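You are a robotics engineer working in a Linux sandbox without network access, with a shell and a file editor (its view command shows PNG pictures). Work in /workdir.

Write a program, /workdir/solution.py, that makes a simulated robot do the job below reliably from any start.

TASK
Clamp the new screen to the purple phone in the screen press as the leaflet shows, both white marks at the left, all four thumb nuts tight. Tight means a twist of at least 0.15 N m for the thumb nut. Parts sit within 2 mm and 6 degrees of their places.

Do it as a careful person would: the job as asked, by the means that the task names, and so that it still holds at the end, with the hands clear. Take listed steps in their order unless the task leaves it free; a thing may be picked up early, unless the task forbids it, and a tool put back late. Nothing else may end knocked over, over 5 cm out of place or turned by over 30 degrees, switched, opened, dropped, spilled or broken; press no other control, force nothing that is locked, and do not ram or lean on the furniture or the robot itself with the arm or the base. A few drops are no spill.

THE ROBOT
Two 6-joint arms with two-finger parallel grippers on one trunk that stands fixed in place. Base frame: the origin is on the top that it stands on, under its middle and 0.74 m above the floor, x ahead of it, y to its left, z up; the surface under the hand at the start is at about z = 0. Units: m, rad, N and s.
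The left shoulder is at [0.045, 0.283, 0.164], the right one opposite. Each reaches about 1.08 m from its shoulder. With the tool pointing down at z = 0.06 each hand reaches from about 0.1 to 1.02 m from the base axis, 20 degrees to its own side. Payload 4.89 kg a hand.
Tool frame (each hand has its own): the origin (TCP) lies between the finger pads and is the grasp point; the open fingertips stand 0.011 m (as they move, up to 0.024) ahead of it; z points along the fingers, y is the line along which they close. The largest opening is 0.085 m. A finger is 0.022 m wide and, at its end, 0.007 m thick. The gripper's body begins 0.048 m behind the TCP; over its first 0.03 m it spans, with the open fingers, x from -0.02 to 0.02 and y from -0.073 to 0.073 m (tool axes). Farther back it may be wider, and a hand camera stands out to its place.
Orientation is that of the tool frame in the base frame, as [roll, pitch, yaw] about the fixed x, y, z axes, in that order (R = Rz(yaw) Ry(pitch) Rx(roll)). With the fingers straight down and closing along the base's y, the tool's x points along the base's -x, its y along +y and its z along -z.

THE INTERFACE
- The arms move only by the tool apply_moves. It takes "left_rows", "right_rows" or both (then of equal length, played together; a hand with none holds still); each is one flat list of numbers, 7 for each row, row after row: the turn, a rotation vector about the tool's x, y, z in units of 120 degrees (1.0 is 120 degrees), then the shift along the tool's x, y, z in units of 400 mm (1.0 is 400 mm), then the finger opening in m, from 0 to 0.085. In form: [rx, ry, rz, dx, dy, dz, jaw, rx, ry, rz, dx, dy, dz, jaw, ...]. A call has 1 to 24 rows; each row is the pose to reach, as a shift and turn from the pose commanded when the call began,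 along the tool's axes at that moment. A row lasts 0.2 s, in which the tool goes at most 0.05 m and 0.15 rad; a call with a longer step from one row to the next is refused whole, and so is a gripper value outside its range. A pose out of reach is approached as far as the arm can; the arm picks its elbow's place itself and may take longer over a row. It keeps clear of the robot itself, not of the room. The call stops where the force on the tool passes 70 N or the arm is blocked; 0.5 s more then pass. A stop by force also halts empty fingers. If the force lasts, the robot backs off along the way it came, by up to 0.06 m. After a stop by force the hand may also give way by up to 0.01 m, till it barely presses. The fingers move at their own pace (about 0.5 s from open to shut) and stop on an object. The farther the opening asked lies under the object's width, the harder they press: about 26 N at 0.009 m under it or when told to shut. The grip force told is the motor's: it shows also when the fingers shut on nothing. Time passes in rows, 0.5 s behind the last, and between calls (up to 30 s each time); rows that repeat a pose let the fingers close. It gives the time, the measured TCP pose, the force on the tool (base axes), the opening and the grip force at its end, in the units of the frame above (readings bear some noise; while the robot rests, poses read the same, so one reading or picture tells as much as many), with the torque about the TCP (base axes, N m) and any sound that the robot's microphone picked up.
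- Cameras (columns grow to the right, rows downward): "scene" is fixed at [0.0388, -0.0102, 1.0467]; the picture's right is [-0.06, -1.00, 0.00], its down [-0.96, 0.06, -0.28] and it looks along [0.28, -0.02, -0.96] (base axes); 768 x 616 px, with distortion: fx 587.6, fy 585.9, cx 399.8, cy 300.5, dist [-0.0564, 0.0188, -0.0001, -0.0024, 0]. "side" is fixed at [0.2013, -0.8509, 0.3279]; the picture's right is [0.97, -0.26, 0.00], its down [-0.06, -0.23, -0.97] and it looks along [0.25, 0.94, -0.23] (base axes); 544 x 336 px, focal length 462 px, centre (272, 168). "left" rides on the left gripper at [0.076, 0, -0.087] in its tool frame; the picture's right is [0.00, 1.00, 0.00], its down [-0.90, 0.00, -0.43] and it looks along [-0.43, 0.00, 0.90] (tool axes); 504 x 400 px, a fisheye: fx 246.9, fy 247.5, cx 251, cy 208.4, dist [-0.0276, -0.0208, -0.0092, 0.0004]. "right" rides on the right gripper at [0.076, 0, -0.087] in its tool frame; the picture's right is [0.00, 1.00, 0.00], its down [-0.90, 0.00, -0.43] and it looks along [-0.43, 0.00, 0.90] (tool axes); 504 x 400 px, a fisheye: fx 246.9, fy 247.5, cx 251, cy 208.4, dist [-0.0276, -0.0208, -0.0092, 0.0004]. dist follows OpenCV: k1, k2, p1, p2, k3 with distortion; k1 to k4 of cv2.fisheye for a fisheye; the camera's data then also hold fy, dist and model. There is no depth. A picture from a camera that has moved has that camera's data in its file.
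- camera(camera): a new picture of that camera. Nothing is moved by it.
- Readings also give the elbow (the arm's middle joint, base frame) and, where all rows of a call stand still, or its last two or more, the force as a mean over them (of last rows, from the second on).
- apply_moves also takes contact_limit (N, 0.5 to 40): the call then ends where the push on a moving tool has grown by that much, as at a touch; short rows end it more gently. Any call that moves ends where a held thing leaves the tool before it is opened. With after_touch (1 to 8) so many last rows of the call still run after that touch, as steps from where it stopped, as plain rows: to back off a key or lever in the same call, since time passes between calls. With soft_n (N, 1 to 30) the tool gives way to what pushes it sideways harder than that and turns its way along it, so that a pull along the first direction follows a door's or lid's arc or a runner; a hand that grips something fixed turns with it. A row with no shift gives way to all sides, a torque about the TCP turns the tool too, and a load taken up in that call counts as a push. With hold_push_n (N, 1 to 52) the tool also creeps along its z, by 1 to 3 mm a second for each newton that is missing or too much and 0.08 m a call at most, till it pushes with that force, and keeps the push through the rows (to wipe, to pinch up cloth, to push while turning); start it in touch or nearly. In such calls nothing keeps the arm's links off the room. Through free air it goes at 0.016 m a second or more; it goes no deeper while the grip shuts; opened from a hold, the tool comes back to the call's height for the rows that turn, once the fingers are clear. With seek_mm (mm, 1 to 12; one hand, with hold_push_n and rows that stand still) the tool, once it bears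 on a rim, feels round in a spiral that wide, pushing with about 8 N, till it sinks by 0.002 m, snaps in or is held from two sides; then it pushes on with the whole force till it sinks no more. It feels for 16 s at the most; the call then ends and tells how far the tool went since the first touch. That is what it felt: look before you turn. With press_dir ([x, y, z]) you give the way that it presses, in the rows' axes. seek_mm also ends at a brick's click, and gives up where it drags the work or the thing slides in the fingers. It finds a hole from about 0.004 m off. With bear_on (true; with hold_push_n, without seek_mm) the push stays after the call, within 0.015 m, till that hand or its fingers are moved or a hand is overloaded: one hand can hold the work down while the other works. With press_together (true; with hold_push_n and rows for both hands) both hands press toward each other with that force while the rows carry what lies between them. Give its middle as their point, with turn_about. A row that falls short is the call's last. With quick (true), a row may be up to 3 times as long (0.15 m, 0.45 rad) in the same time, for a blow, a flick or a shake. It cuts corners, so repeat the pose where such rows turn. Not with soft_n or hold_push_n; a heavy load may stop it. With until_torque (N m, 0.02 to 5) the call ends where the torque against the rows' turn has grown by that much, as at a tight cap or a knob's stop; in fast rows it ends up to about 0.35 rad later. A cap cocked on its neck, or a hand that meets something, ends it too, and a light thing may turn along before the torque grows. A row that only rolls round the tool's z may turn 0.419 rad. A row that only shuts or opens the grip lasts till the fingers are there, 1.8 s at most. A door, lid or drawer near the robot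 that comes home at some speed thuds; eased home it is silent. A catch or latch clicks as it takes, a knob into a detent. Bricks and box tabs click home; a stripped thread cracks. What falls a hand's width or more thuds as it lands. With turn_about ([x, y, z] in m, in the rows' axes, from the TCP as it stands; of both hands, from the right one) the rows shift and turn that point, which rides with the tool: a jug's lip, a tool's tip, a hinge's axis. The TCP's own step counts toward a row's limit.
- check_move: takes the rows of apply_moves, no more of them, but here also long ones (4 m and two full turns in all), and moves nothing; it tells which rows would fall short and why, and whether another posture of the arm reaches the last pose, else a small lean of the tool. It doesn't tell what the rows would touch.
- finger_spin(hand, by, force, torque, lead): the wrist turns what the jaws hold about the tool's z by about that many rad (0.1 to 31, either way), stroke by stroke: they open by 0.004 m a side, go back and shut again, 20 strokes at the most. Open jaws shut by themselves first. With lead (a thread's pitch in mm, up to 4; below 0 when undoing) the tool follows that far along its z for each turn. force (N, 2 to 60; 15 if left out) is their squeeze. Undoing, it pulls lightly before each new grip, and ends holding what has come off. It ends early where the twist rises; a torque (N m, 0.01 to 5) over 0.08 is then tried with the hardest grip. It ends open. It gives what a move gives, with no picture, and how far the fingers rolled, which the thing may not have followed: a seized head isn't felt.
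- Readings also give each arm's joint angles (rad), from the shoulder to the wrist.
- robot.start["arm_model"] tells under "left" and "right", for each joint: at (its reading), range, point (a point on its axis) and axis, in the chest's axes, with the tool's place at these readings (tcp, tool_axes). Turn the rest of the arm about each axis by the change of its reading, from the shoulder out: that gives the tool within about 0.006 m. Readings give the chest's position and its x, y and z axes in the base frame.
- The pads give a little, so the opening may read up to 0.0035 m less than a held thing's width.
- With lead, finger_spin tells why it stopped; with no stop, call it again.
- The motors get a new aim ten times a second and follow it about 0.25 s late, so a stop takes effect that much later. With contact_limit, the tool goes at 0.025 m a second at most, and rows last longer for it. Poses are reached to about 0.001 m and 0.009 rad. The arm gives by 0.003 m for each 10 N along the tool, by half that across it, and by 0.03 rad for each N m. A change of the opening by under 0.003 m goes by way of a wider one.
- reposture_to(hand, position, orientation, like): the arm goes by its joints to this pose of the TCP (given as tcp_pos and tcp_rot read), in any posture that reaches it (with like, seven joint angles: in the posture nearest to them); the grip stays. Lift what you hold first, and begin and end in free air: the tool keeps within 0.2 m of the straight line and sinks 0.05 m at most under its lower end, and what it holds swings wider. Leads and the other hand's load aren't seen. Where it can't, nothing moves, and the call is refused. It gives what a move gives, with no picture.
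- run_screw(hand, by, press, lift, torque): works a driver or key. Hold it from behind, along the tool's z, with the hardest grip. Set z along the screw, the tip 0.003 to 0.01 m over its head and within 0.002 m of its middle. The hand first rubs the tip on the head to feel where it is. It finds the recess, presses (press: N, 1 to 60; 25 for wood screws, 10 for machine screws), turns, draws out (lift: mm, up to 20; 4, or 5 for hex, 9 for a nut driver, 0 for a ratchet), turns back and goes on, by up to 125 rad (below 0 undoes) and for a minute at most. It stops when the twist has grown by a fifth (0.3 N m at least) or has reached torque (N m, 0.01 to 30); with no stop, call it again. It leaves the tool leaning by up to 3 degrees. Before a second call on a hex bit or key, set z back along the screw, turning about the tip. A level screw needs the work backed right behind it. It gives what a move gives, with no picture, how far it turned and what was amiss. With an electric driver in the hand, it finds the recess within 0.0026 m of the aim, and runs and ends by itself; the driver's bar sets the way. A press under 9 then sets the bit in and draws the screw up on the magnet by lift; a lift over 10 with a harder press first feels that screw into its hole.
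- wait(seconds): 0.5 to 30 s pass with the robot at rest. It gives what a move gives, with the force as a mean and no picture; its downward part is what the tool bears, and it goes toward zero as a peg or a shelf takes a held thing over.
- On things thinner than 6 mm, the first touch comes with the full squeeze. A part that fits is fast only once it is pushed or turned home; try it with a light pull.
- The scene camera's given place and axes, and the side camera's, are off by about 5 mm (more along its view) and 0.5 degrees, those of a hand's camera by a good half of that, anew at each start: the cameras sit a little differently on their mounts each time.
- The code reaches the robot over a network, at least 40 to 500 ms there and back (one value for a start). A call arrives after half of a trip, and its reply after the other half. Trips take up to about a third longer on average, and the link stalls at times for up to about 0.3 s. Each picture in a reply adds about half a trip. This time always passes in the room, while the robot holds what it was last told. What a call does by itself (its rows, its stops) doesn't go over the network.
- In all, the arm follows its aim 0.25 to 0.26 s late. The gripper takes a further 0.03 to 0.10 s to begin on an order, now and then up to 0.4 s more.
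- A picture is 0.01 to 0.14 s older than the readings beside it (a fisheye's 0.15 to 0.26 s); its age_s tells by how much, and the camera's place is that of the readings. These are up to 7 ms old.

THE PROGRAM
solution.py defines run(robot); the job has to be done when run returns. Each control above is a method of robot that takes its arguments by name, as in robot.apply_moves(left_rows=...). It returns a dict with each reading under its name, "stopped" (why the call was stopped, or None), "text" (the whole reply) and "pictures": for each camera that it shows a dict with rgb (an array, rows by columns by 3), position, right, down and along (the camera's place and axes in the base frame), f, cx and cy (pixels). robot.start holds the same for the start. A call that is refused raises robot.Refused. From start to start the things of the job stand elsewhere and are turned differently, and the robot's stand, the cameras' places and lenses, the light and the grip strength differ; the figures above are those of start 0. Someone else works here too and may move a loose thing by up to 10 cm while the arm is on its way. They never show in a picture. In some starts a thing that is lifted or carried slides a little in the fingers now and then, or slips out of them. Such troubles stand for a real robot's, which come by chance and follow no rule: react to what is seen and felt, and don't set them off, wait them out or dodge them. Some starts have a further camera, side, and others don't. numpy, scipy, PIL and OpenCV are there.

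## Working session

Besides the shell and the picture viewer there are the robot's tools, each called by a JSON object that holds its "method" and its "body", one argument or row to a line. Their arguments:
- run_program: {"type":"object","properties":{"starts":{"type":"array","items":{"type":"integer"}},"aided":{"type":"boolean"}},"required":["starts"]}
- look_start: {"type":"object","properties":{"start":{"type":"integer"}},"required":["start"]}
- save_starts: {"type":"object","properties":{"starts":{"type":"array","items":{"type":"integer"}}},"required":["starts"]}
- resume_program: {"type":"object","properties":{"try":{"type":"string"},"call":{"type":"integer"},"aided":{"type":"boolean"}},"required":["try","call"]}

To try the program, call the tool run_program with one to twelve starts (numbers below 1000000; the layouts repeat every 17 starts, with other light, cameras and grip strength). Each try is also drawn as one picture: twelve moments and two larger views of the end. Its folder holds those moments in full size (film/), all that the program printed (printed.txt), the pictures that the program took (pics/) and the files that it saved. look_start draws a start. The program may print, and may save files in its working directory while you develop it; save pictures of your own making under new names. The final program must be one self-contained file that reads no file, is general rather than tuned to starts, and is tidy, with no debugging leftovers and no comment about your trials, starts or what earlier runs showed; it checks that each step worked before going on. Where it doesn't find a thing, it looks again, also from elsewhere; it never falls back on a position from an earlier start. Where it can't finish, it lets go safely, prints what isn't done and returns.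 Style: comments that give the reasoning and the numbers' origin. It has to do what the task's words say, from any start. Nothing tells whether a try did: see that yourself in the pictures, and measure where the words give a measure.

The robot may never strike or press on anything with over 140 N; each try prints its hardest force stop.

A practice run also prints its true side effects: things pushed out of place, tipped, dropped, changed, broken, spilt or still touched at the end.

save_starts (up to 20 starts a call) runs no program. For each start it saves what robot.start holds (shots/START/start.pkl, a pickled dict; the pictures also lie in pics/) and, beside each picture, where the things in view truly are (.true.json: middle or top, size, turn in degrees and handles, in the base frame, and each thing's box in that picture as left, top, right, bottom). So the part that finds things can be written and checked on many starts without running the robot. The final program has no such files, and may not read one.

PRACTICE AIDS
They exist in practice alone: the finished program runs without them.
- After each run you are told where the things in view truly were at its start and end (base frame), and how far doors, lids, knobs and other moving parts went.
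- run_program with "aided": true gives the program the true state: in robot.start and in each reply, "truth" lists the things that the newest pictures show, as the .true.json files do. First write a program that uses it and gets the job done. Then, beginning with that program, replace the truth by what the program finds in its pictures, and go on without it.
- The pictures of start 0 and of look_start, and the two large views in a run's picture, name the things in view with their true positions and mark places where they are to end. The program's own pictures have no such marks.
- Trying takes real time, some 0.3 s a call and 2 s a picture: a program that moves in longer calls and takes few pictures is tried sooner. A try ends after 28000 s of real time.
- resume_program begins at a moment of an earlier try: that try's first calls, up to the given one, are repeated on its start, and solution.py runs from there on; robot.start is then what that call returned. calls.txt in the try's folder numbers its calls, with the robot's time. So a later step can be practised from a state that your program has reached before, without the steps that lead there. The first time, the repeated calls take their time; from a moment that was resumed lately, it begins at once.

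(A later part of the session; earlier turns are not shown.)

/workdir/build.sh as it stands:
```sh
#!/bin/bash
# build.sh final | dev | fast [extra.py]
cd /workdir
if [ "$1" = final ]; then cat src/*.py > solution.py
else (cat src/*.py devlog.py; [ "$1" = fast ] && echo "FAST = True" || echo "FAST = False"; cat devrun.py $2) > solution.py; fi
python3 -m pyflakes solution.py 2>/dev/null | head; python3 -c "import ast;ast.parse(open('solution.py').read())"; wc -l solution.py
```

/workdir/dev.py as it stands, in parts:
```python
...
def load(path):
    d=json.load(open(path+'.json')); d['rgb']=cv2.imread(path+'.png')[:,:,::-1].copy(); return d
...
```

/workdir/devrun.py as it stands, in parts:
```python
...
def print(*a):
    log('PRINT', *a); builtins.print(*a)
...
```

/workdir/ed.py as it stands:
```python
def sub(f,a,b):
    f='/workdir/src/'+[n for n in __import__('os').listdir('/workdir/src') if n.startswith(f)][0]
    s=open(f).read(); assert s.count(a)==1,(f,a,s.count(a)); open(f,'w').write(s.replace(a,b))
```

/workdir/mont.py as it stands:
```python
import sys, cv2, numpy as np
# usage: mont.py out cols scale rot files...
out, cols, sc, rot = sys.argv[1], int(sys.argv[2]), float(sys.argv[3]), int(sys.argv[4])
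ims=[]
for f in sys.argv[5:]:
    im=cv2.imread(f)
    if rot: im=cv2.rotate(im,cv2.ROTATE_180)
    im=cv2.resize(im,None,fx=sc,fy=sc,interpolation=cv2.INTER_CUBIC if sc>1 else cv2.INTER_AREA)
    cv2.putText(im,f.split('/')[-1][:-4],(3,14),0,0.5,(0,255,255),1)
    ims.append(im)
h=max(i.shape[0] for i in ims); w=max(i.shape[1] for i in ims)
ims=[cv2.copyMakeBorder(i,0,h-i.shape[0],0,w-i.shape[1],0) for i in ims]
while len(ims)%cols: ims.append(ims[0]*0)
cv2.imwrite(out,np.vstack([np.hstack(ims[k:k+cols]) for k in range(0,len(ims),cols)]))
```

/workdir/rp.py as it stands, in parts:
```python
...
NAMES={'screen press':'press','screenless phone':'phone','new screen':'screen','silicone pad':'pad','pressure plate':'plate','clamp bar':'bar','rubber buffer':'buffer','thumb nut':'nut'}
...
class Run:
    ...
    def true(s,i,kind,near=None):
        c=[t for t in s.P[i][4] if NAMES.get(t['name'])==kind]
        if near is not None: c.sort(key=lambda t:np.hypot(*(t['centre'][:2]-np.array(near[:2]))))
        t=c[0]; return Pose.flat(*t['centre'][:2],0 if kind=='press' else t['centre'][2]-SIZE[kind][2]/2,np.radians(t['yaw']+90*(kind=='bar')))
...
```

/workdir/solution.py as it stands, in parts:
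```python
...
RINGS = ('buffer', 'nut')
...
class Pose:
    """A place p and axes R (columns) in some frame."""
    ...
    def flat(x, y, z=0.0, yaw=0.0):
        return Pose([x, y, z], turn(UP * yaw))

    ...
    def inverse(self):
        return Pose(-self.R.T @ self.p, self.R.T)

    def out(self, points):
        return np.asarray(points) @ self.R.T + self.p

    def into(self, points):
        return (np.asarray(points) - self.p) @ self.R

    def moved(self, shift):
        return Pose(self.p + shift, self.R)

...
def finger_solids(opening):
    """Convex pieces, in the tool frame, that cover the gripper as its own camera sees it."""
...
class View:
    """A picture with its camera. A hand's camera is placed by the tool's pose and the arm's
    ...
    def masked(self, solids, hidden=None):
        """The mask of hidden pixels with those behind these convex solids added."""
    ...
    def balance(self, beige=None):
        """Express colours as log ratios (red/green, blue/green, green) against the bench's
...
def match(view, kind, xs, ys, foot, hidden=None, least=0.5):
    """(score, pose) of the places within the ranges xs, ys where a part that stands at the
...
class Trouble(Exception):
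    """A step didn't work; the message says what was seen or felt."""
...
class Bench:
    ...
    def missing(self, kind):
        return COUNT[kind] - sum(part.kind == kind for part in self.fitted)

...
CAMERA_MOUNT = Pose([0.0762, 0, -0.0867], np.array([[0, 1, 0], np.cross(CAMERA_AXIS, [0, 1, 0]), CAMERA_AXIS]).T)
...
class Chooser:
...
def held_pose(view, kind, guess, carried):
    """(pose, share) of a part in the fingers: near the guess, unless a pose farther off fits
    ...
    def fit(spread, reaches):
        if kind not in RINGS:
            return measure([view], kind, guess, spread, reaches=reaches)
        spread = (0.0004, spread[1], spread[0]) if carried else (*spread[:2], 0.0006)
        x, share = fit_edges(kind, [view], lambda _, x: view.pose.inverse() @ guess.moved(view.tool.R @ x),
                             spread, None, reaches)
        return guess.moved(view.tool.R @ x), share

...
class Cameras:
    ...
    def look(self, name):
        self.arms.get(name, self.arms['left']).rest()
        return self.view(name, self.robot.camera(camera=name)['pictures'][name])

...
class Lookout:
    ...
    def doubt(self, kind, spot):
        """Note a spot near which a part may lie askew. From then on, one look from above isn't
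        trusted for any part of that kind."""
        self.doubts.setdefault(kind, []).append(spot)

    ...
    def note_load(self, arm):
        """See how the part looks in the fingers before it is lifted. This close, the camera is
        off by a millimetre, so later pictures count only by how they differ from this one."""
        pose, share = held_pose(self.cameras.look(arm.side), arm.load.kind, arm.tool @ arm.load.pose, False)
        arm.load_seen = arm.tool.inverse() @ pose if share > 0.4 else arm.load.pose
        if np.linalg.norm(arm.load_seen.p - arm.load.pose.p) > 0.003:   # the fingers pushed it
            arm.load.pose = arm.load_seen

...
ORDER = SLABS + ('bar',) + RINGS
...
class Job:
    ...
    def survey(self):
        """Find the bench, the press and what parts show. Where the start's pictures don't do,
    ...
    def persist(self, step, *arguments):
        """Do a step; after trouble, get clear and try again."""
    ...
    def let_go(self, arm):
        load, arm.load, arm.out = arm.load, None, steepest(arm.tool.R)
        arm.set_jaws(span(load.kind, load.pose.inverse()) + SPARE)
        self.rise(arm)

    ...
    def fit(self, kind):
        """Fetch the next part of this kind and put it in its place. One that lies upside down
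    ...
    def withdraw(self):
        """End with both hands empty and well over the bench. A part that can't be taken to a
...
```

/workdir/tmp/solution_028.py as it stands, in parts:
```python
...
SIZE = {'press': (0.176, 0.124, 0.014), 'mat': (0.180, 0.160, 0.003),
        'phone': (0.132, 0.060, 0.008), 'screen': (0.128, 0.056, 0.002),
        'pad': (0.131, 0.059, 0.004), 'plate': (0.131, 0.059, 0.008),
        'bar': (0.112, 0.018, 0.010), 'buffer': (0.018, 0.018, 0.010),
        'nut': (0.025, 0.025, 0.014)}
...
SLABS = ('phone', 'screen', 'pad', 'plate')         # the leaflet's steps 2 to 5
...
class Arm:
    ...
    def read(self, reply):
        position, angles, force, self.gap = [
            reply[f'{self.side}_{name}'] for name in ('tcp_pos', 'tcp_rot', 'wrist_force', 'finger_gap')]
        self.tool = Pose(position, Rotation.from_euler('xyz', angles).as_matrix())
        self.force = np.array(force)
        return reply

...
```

View /workdir/tmp/a.png

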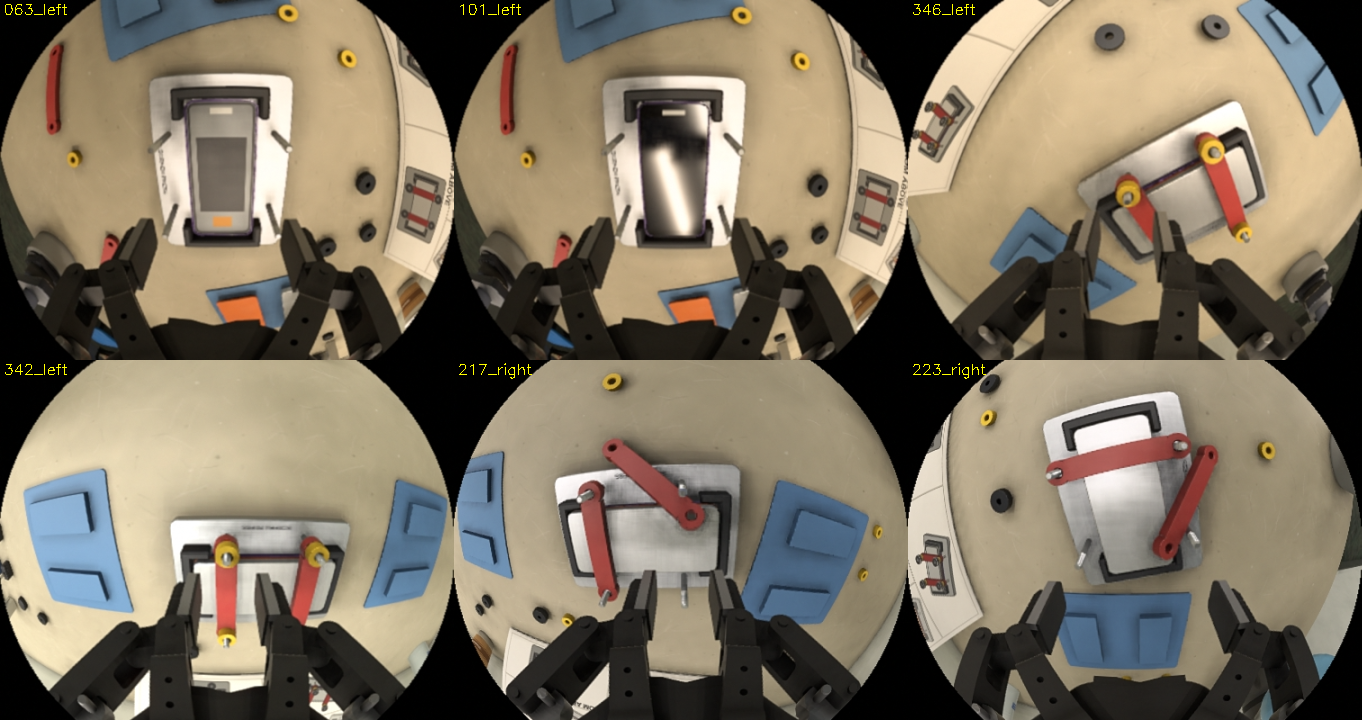

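```bash
cd /workdir && python3 mont.py tmp/a.png 3 0.8 0 runs/028_start128/pics/{201,208}_right.png runs/028_start128/pics/289_left.png runs/028_start121/pics/{127,199}_right.png runs/028_start125/pics/158_right.png runs/028_start131/pics/{200,212}_left.png; sed -n '180,203p' runs/028_start128/calls.txt | tr '\n' ';'; ls runs/028_start128/pics | grep png | sed -n '1,8p'
```

```text
180 390.4 s apply_moves;181 392.4 s apply_moves;182 394.2 s apply_moves;183 395.7 s apply_moves;184 397.2 s wait;185 397.7 s camera;186 399.8 s apply_moves;187 401.2 s wait;188 401.7 s camera;189 405.6 s apply_moves;190 407.0 s wait;191 407.5 s camera;192 413.2 s apply_moves;193 414.8 s apply_moves;194 416.3 s wait;195 416.7 s camera;196 424.8 s apply_moves;197 430.0 s apply_moves;198 433.3 s apply_moves;199 434.5 s apply_moves;200 436.7 s apply_moves;201 437.9 s apply_moves;202 439.1 s apply_moves;203 440.3 s apply_moves;000_left.png
000_right.png
000_scene.png
000_side.png
004_left.png
008_left.png
013_left.png
019_right.png
```

View /workdir/tmp/a.png

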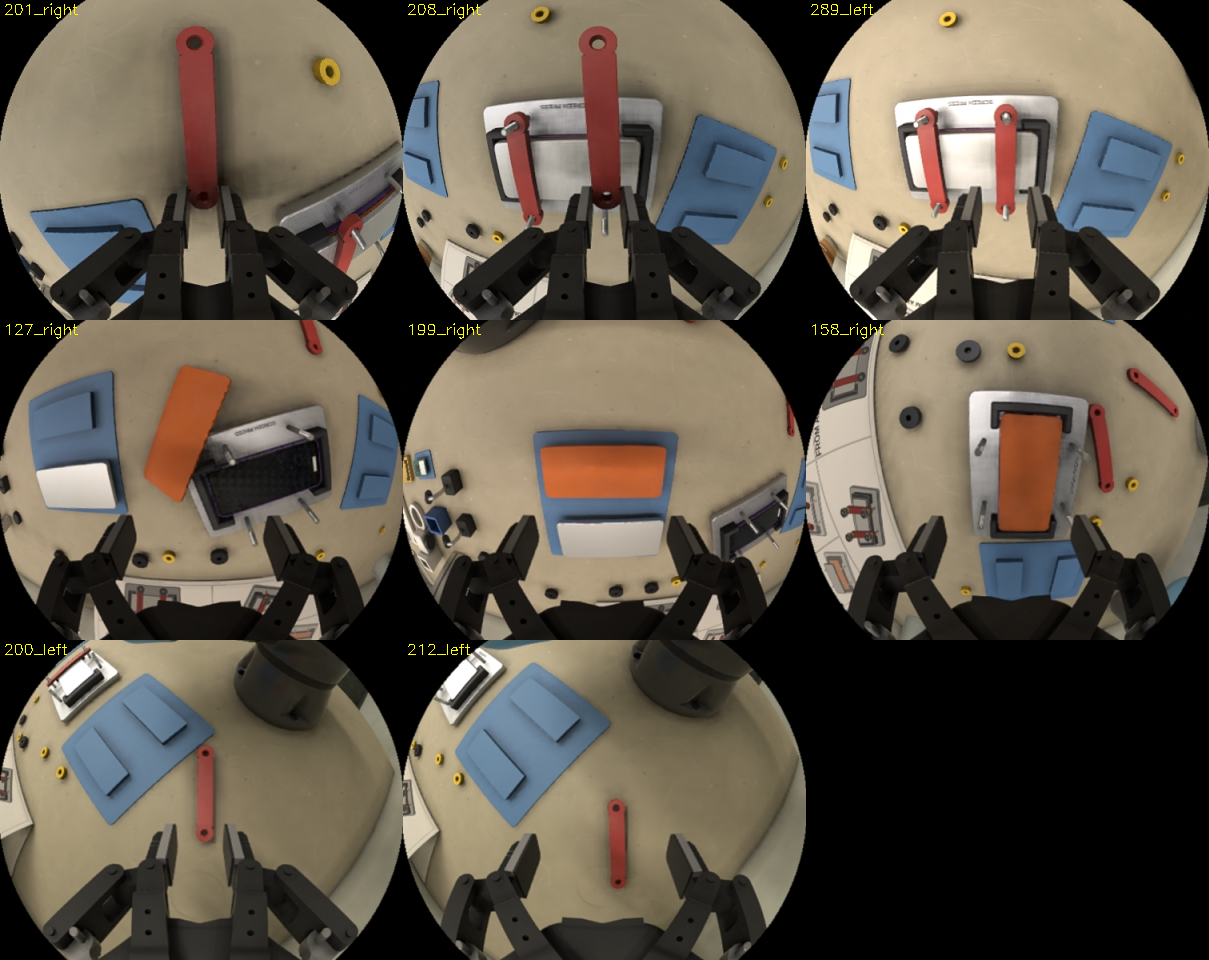

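```bash
cd /workdir && cat rp.py | head -50; grep -n "held_pose\|note_load" devlog.py devrun.py; grep -h "held" runs/026_start85/log.txt | head -4 | cut -c1-200
```

```text
# replay helpers: views of a run's pictures with its calibrated mounts
import pickle, sys, time, json, glob
exec(''.join(open(f).read() for f in sorted(glob.glob('/workdir/src/*.py'))))
np.set_printoptions(precision=2,suppress=True,linewidth=200)
NAMES={'screen press':'press','screenless phone':'phone','new screen':'screen','silicone pad':'pad','pressure plate':'plate','clamp bar':'bar','rubber buffer':'buffer','thumb nut':'nut'}
class R: pass
class Run:
    def __init__(s,name):
        d=glob.glob(f'/workdir/runs/{name}*')[0]; s.P=pickle.load(open(d+'/pics.pkl','rb')); s.M=pickle.load(open(d+'/mounts.pkl','rb'))
    def view(s,i):
        n,name,o,c,t=s.P[i]; r=R(); r.start=dict(o,pictures={}); s.arms=[Arm(r,h) for h in ('left','right')]
        for a in s.arms:
            if a.side in s.M: a.mount=Pose(*s.M[a.side])
        return Cameras(r,s.arms).view(name,c)
    def true(s,i,kind,near=None):
        c=[t for t in s.P[i][4] if NAMES.get(t['name'])==kind]
        if near is not None: c.sort(key=lambda t:np.hypot(*(t['centre'][:2]-np.array(near[:2]))))
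        t=c[0]; return Pose.flat(*t['centre'][:2],0 if kind=='press' else t['centre'][2]-SIZE[kind][2]/2,np.radians(t['yaw']+90*(kind=='bar')))
def draw(v,kind,pose,sc=4,half=None):
    im=v.rgb[:,:,::-1].copy(); im=255*(im/255)**0.7; im[v.hidden>0]=im[v.hidden>0]*0.8+[40,0,0]; im=cv2.resize(np.uint8(np.clip(im,0,255)),None,fx=sc,fy=sc,interpolation=cv2.INTER_CUBIC)
    local=v.pose.inverse()@pose; rows=edges_of(kind,local.inverse().p); sp,ac,off,sh=edge_offsets(v,local,rows,None,2)
    for s,o,h in zip(sp,off,sh):
        if h: cv2.circle(im,tuple(np.int32((s+0.5)*sc)),1,(0,255,0) if abs(o)<1 else (0,0,255),-1)
    if half:
        c=np.int32((sp.min(0)+sp.max(0))/2*sc); im=cv2.copyMakeBorder(im,half[1],half[1],half[0],half[0],0); im=im[c[1]:c[1]+2*half[1],c[0]:c[0]+2*half[0]]
    return im
def sheet(ims,cols):
    while len(ims)%cols: ims.append(ims[0]*0)
    cv2.imwrite('/workdir/tmp/a.png',np.vstack([np.hstack(ims[k:k+cols]) for k in range(0,len(ims),cols)]))
#137 t=236.4 apply r n=4  p=[376.3, -175.0, 111.3] r=[-3.133, 0.002, -1.604] F=[-0.5, -0.2, 0.3] T=[-0.01, 0.02, 0.02] gap=0.0077 0.0 stopped in row 4 (right hand): the held thing left the tool; the c
#274 t=454.8 apply l n=3 {'hold_push_n': 10, 'seek_mm': 4, 'press_dir': [-0.0009999998333333417, 0.0015926521201604365, 0.9999982317282154]} p=[407.6, 88.6, 69.8] r=[3.135, 0.007, 1.431] F=[-0.4, -0.4
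#300 t=493.4 apply l n=3 {'hold_push_n': 10, 'seek_mm': 4, 'press_dir': [-0.0019999986666669333, -0.003592638676016657, 0.9999915464406072]} p=[314.9, 98.3, 68.4] r=[3.135, -0.014, 1.452] F=[-0.5, 1.1
```

```bash
cd /workdir && cat > tmp/held.py <<'EOF'
"""Offline: what held_pose says on the pictures taken right after a grip (unaided runs)."""
import json, glob, sys, os, cv2, numpy as np
import solution as S
class A: mount=S.CAMERA_MOUNT
def view(f, gap):
    d=json.load(open(f[:-4]+'.json')); d['rgb']=cv2.imread(f)[...,::-1]
    R=np.array([d[k] for k in ('right','down','along')]).T; U,_,V=np.linalg.svd(R)
    tool=S.Pose(d['position'],U@V)@S.CAMERA_MOUNT.inverse()
    v=S.View(d,A,tool); v.hidden=v.masked([tool.out(s) for s in S.finger_solids(gap)]); v.balance(None)
    return v
if __name__=='__main__':
    for f in ('174','201'):
        v=view(f'runs/028_start128/pics/{f}_right.png',0.018)
        guess=S.Pose.flat(*v.tool.p[:2],0,v.tool.yaw)
        print(f,v.tool.p.round(4))
        for x in np.arange(-.06,.061,.015):
            p,s=S.held_pose(v,'bar',guess@S.Pose([x,0,0]),False)
            print('  from %5.0f -> %s share %.2f'%(x*1e3,(guess.into(p.p)*1e3).round(1),s))
    v=view('runs/028_start128/pics/194_right.png',0.032)
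    for sc,p in S.match(v,'bar',(.1,.4),(-.2,.1),0.0): print('look before:',round(sc,2),p.p.round(3),round(np.degrees(p.yaw)))
    v=view('runs/028_start128/pics/201_right.png',0.018)
    for sc,p in S.match(v,'bar',(.1,.4),(-.2,.1),0.0): print('after grip:',round(sc,2),p.p.round(3),round(np.degrees(p.yaw)))
EOF
OMP_NUM_THREADS=1 PYTHONPATH=.:$PYTHONPATH timeout 200 python3 tmp/held.py
```

```text
174 [ 0.1306 -0.0646  0.0261]
  from   -60 -> [-60.  -0.   0.] share 0.00
  from   -45 -> [-45.  -0.   0.] share 0.00
  from   -30 -> [-30.  -0.   0.] share 0.00
  from   -15 -> [-14.5  -0.1   0. ] share 0.00
  from     0 -> [ 5.4 -1.  -0.4] share 0.28
  from    15 -> [11.5 -1.  -0.1] share 0.41
  from    30 -> [25.3 -1.2 -2.2] share 1.00
  from    45 -> [41.6 -1.2 -1.5] share 0.46
  from    60 -> [60.1 -1.  -0.9] share 0.38
201 [ 0.2517 -0.06    0.0261]
  from   -60 -> [-60.   0.   0.] share 0.00
  from   -45 -> [-45.   0.   0.] share 0.00
  from   -30 -> [-30.   0.   0.] share 0.00
  from   -15 -> [-6.4 -0.3 -0.7] share 0.24
  from     0 -> [-0.9 -0.  -0. ] share 0.16
  from    15 -> [14.3  0.   0. ] share 0.30
  from    30 -> [30.  0. -0.] share 0.14
  from    45 -> [50.4  0.7 -1.3] share 0.78
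  from    60 -> [55.8  0.3  2. ] share 0.42
look before: 0.99 [ 0.25  -0.059  0.   ] 168
look before: 0.64 [0.337 0.07  0.   ] 18
after grip: 0.9 [ 0.202 -0.05   0.   ] 174
after grip: 0.56 [0.355 0.088 0.   ] 30
after grip: 0.51 [ 0.265 -0.05   0.   ] 6
```

```bash
cd /workdir
cat > t21.py <<'EOF'
exec(open('rp.py').read())
import os, collections
rows=collections.defaultdict(list)
for d in sorted(glob.glob('runs/02[456]_start*')):
    if not os.path.exists(d+'/pics.pkl') or not os.path.exists(d+'/mounts.pkl'): continue
    r=Run(os.path.basename(d))
    for i,(n,name,o,c,t) in enumerate(r.P):
        if name not in ('left','right') or o[name+'_tcp_pos'][2]>0.05 or not t: continue
        gap=o[name+'_finger_gap']; tcp=np.array(o[name+'_tcp_pos'])
        near=[x for x in t if NAMES.get(x['name']) in SLABS+('bar',) and np.hypot(*(x['centre'][:2]-tcp[:2]))<0.04 and abs(SIZE[NAMES[x['name']]][1]-gap)<0.004]
        if not near: continue
        kind=NAMES[near[0]['name']]; v=r.view(i); g=r.true(i,kind,tcp)
        xs=np.arange(-0.06,0.061,0.01)
        fits=[held_pose(v,kind,g@Pose([x,0,0]),False) for x in xs]
        sh=np.array([f[1] for f in fits]); off=np.array([abs(g.into(f[0].p)[0]) for f in fits])
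        rows[kind].append((sh[6], sh[off>0.008].max(), sh[[0,1,2,3,9,10,11,12]].max(), np.median(sh[[0,1,2,3,9,10,11,12]])))
    del r
for k,a in rows.items():
    a=np.array(a); print(k,len(a),'true pose: min %.2f median %.2f | best wrong pose: max %.2f | wrong-true: max %.2f | share when >=30 mm off: median %.2f max %.2f'%(a[:,0].min(),np.median(a[:,0]),a[:,1].max(),(a[:,1]-a[:,0]).max(),np.median(a[:,3]),a[:,2].max()))
EOF
OMP_NUM_THREADS=1 timeout 560 python3 t21.py
```

```text
phone 42 true pose: min 0.86 median 1.00 | best wrong pose: max 0.52 | wrong-true: max -0.34 | share when >=30 mm off: median 0.21 max 0.60
screen 37 true pose: min 0.70 median 0.90 | best wrong pose: max 0.84 | wrong-true: max -0.03 | share when >=30 mm off: median 0.41 max 0.81
pad 36 true pose: min 0.87 median 1.00 | best wrong pose: max 0.66 | wrong-true: max -0.23 | share when >=30 mm off: median 0.40 max 0.59
plate 34 true pose: min 0.78 median 0.92 | best wrong pose: max 0.92 | wrong-true: max 0.07 | share when >=30 mm off: median 0.40 max 0.92
bar 64 true pose: min 0.00 median 0.95 | best wrong pose: max 0.89 | wrong-true: max 0.00 | share when >=30 mm off: median 0.23 max 0.73
```

```bash
cd /workdir && cat > tmp/grip.py <<'EOF'
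from ed import sub
sub('37', """        off by a millimetre, so later pictures count only by how they differ from this one.\"\"\"
        pose, share = held_pose(self.cameras.look(arm.side), arm.load.kind, arm.tool @ arm.load.pose, False)
        arm.load_seen = arm.tool.inverse() @ pose if share > 0.4 else arm.load.pose
        if np.linalg.norm(arm.load_seen.p - arm.load.pose.p) > 0.003:   # the fingers pushed it
            arm.load.pose = arm.load_seen
""", """        off by a millimetre, so later pictures count only by how they differ from this one. Tells
        whether it is held where it was meant to be.\"\"\"
        view, kind, guess = self.cameras.look(arm.side), arm.load.kind, arm.tool @ arm.load.pose
        pose, share = held_pose(view, kind, guess, False)
        arm.load_seen = arm.tool.inverse() @ pose if share > 0.4 else arm.load.pose
        if np.linalg.norm(arm.load_seen.p - arm.load.pose.p) > 0.003:   # the fingers pushed it
            arm.load.pose = arm.load_seen
        # A part that was moved along its length still fills the fingers, and its flanks still fit.
        # So unless its ends do too, it is sought farther along; a wrong place gains under 0.1.
        shifts = np.linspace(-0.06, 0.06, 13) if kind not in RINGS and share < 0.7 else ()
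        return all(held_pose(view, kind, guess @ Pose([x, 0, 0]), False)[1] < share + 0.2 for x in shifts)
""")
sub('40', """        if grip.direct:
            self.lookout.note_load(arm)
""", """        if grip.direct and not self.lookout.note_load(arm):
            self.lookout.doubt(kind, part.pose.p)
            self.let_go(arm)
            raise Trouble(f'the {kind} was gripped far off its middle')
""")
EOF
PYTHONPATH=.:$PYTHONPATH python3 tmp/grip.py && ./build.sh final && cp solution.py tmp/solution_029.py && awk 'length>120' solution.py && cat >> solution.py <<'EOF'


def run(robot):
    stale = {'plate': 0.03, 'bar': 0.045}
    reach_for = Job.reach_for

    def shifted(self, kind):
        part, grip = reach_for(self, kind)
        if kind in stale and grip.direct:
            along = part.pose.R[:, 0] * np.sign(-(part.pose.R @ grip.hold.R[:, 0]) @ part.pose.R[:, 0])
            part.pose = part.pose.moved(along * stale.pop(kind) * (1 if robot.start['left_tcp_pos'][2] * 1e4 % 2 < 1 else -1))
            print('stale pose given for the', kind)
        return part, grip

    Job.reach_for = shifted
    job = Job(robot)
    job.survey()
    for arm in job.arms:
        job.persist(job.lookout.calibrate, arm)
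    job.persist(job.face_press)
    for kind in ORDER[:5]:
        while job.bench.missing(kind):
            job.persist(job.fit, kind)
    job.withdraw()
EOF
```

```text
2435 solution.py
```

{"method": "run_program", "body": {
  "starts": [128,3,10],
  "aided": true
}}

```text
start 128: the program ran to its end; ended at 481 s after 230 calls; force stops 0; side effects: none; picture: runs/029_start128/film.png
truly, at the start (base frame, m): screen press middle [0.32, 0.087, 0.032], turned -79.0 degrees; screenless phone middle [0.286, 0.273, 0.016], turned -91.0 degrees; new screen middle [0.382, 0.285, 0.013], turned -90.0 degrees; silicone pad middle [0.288, -0.183, 0.014], turned -96.0 degrees; pressure plate middle [0.382, -0.185, 0.016], turned -90.0 degrees; clamp bar middle [0.107, -0.073, 0.005], turned -73.0 degrees; clamp bar middle [0.252, -0.06, 0.005], turned -102.0 degrees; rubber buffer middle [0.329, 0.401, 0.005], turned 56.0 degrees; rubber buffer middle [0.259, 0.397, 0.005], turned -113.0 degrees; rubber buffer middle [0.468, -0.01, 0.005], turned -1.0 degrees; rubber buffer middle [0.178, 0.034, 0.005], turned -122.0 degrees; thumb nut middle [0.453, 0.086, 0.007], turned 174.0 degrees; thumb nut middle [0.471, -0.058, 0.007], turned -177.0 degrees; thumb nut middle [0.496, -0.204, 0.007], turned -135.0 degrees; thumb nut middle [0.539, -0.258, 0.007], turned -28.0 degrees; lid middle [0.672, -0.32, 0.116], turned -94.0 degrees
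truly, at the end (base frame, m): screen press middle [0.321, 0.086, 0.032], turned -79.0 degrees; screenless phone middle [0.32, 0.086, 0.018], turned -79.0 degrees; new screen middle [0.32, 0.086, 0.022], turned -79.0 degrees; silicone pad middle [0.32, 0.086, 0.025], turned -79.0 degrees; pressure plate middle [0.32, 0.086, 0.031], turned -79.0 degrees; clamp bar middle [0.328, 0.051, 0.04], turned -78.0 degrees; clamp bar middle [0.314, 0.121, 0.04], turned -79.0 degrees; rubber buffer middle [0.329, 0.401, 0.005], turned 56.0 degrees; rubber buffer middle [0.259, 0.397, 0.005], turned -113.0 degrees; rubber buffer middle [0.468, -0.01, 0.005], turned -1.0 degrees; rubber buffer middle [0.178, 0.034, 0.005], turned -122.0 degrees; thumb nut middle [0.453, 0.086, 0.007], turned 174.0 degrees; thumb nut middle [0.471, -0.058, 0.007], turned -177.0 degrees; thumb nut middle [0.496, -0.204, 0.007], turned -135.0 degrees; thumb nut middle [0.539, -0.258, 0.007], turned -28.0 degrees; wash bottle middle [0.649, 0.549, 0.105], turned -120.0 degrees
stale pose given for the plate
Trouble: the plate was gripped far off its middle
stale pose given for the bar
Trouble: the fingers shut to 0.0001 m, which is not the width of the bar

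start 3: the program ran to its end; ended at 413 s after 228 calls; force stops 0; side effects: none; picture: runs/029_start3/film.png
truly, at the start (base frame, m): screen press middle [0.365, 0.082, 0.032], turned -90.0 degrees; screenless phone middle [0.288, 0.285, 0.016], turned -90.0 degrees; new screen middle [0.382, 0.285, 0.013], turned -90.0 degrees; silicone pad middle [0.288, -0.185, 0.014], turned -90.0 degrees; pressure plate middle [0.382, -0.185, 0.016], turned -90.0 degrees; clamp bar middle [0.272, 0.412, 0.005], turned -78.0 degrees; clamp bar middle [0.136, 0.194, 0.005], turned -3.0 degrees; rubber buffer middle [0.509, 0.147, 0.005], turned -42.0 degrees; rubber buffer middle [0.488, 0.315, 0.005], turned 56.0 degrees; rubber buffer middle [0.232, 0.141, 0.005], turned 16.0 degrees; rubber buffer middle [0.467, 0.178, 0.005], turned -151.0 degrees; thumb nut middle [0.346, -0.052, 0.007], turned 71.0 degrees; thumb nut middle [0.44, -0.054, 0.007], turned -111.0 degrees; thumb nut middle [0.543, -0.233, 0.007], turned -127.0 degrees; thumb nut middle [0.494, -0.131, 0.007], turned 102.0 degrees; wash bottle middle [0.65, 0.549, 0.105], turned -120.0 degrees
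truly, at the end (base frame, m): screen press middle [0.365, 0.082, 0.032], turned -90.0 degrees; screenless phone middle [0.365, 0.083, 0.018], turned -90.0 degrees; new screen middle [0.365, 0.083, 0.022], turned -90.0 degrees; silicone pad middle [0.365, 0.083, 0.025], turned -90.0 degrees; pressure plate middle [0.365, 0.083, 0.031], turned -90.0 degrees; clamp bar middle [0.365, 0.119, 0.04], turned 90.0 degrees; clamp bar middle [0.364, 0.047, 0.04], turned -90.0 degrees; rubber buffer middle [0.509, 0.147, 0.005], turned -42.0 degrees; rubber buffer middle [0.488, 0.315, 0.005], turned 56.0 degrees; rubber buffer middle [0.232, 0.141, 0.005], turned 16.0 degrees; rubber buffer middle [0.467, 0.178, 0.005], turned -151.0 degrees; thumb nut middle [0.346, -0.052, 0.007], turned 71.0 degrees; thumb nut middle [0.44, -0.054, 0.007], turned -111.0 degrees; thumb nut middle [0.543, -0.233, 0.007], turned -127.0 degrees; thumb nut middle [0.494, -0.131, 0.007], turned 102.0 degrees; leaflet middle [0.641, 0.05, 0.133], turned -90.0 degrees
stale pose given for the plate
Trouble: the plate was gripped far off its middle
stale pose given for the bar
Trouble: the bar was gripped far off its middle

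start 10: the program ran to its end; ended at 405 s after 228 calls; force stops 0; side effects: none; picture: runs/029_start10/film.png
truly, at the start (base frame, m): screen press middle [0.31, 0.0, 0.032], turned -90.0 degrees; screenless phone middle [0.234, 0.239, 0.016], turned -86.0 degrees; new screen middle [0.332, 0.235, 0.013], turned -90.0 degrees; silicone pad middle [0.238, -0.235, 0.014], turned -90.0 degrees; pressure plate middle [0.332, -0.24, 0.016], turned -93.0 degrees; clamp bar middle [0.166, -0.064, 0.005], turned 1.0 degrees; clamp bar middle [0.458, 0.035, 0.005], turned 175.0 degrees; rubber buffer middle [0.358, 0.345, 0.005], turned -4.0 degrees; rubber buffer middle [0.415, 0.249, 0.005], turned 23.0 degrees; rubber buffer middle [0.459, 0.231, 0.005], turned 90.0 degrees; rubber buffer middle [0.411, 0.055, 0.005], turned 91.0 degrees; thumb nut middle [0.435, -0.086, 0.007], turned -80.0 degrees; thumb nut middle [0.434, -0.143, 0.007], turned -83.0 degrees; thumb nut middle [0.46, -0.216, 0.007], turned 89.0 degrees; thumb nut middle [0.425, -0.379, 0.007], turned 19.0 degrees; lid middle [0.621, -0.37, 0.116], turned -94.0 degrees
truly, at the end (base frame, m): screen press middle [0.31, 0.0, 0.032], turned -90.0 degrees; screenless phone middle [0.31, 0.0, 0.018], turned -90.0 degrees; new screen middle [0.31, 0.0, 0.022], turned -90.0 degrees; silicone pad middle [0.31, -0.001, 0.025], turned 90.0 degrees; pressure plate middle [0.31, 0.0, 0.031], turned -90.0 degrees; clamp bar middle [0.311, -0.036, 0.04], turned 90.0 degrees; clamp bar middle [0.31, 0.035, 0.04], turned -90.0 degrees; rubber buffer middle [0.358, 0.345, 0.005], turned -4.0 degrees; rubber buffer middle [0.415, 0.249, 0.005], turned 23.0 degrees; rubber buffer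 middle [0.459, 0.231, 0.005], turned 90.0 degrees; rubber buffer middle [0.411, 0.055, 0.005], turned 91.0 degrees; thumb nut middle [0.435, -0.086, 0.007], turned -80.0 degrees; thumb nut middle [0.434, -0.143, 0.007], turned -83.0 degrees; thumb nut middle [0.46, -0.216, 0.007], turned 89.0 degrees; thumb nut middle [0.425, -0.379, 0.007], turned 19.0 degrees; wash bottle middle [0.6, 0.499, 0.105], turned -120.0 degrees
stale pose given for the plate
Trouble: the plate was gripped far off its middle
stale pose given for the bar
Trouble: the bar was gripped far off its middle
```

```bash
cd /workdir && ./build.sh final && cmp solution.py tmp/solution_029.py && echo restored
```

```text
2435 solution.py
restored
```

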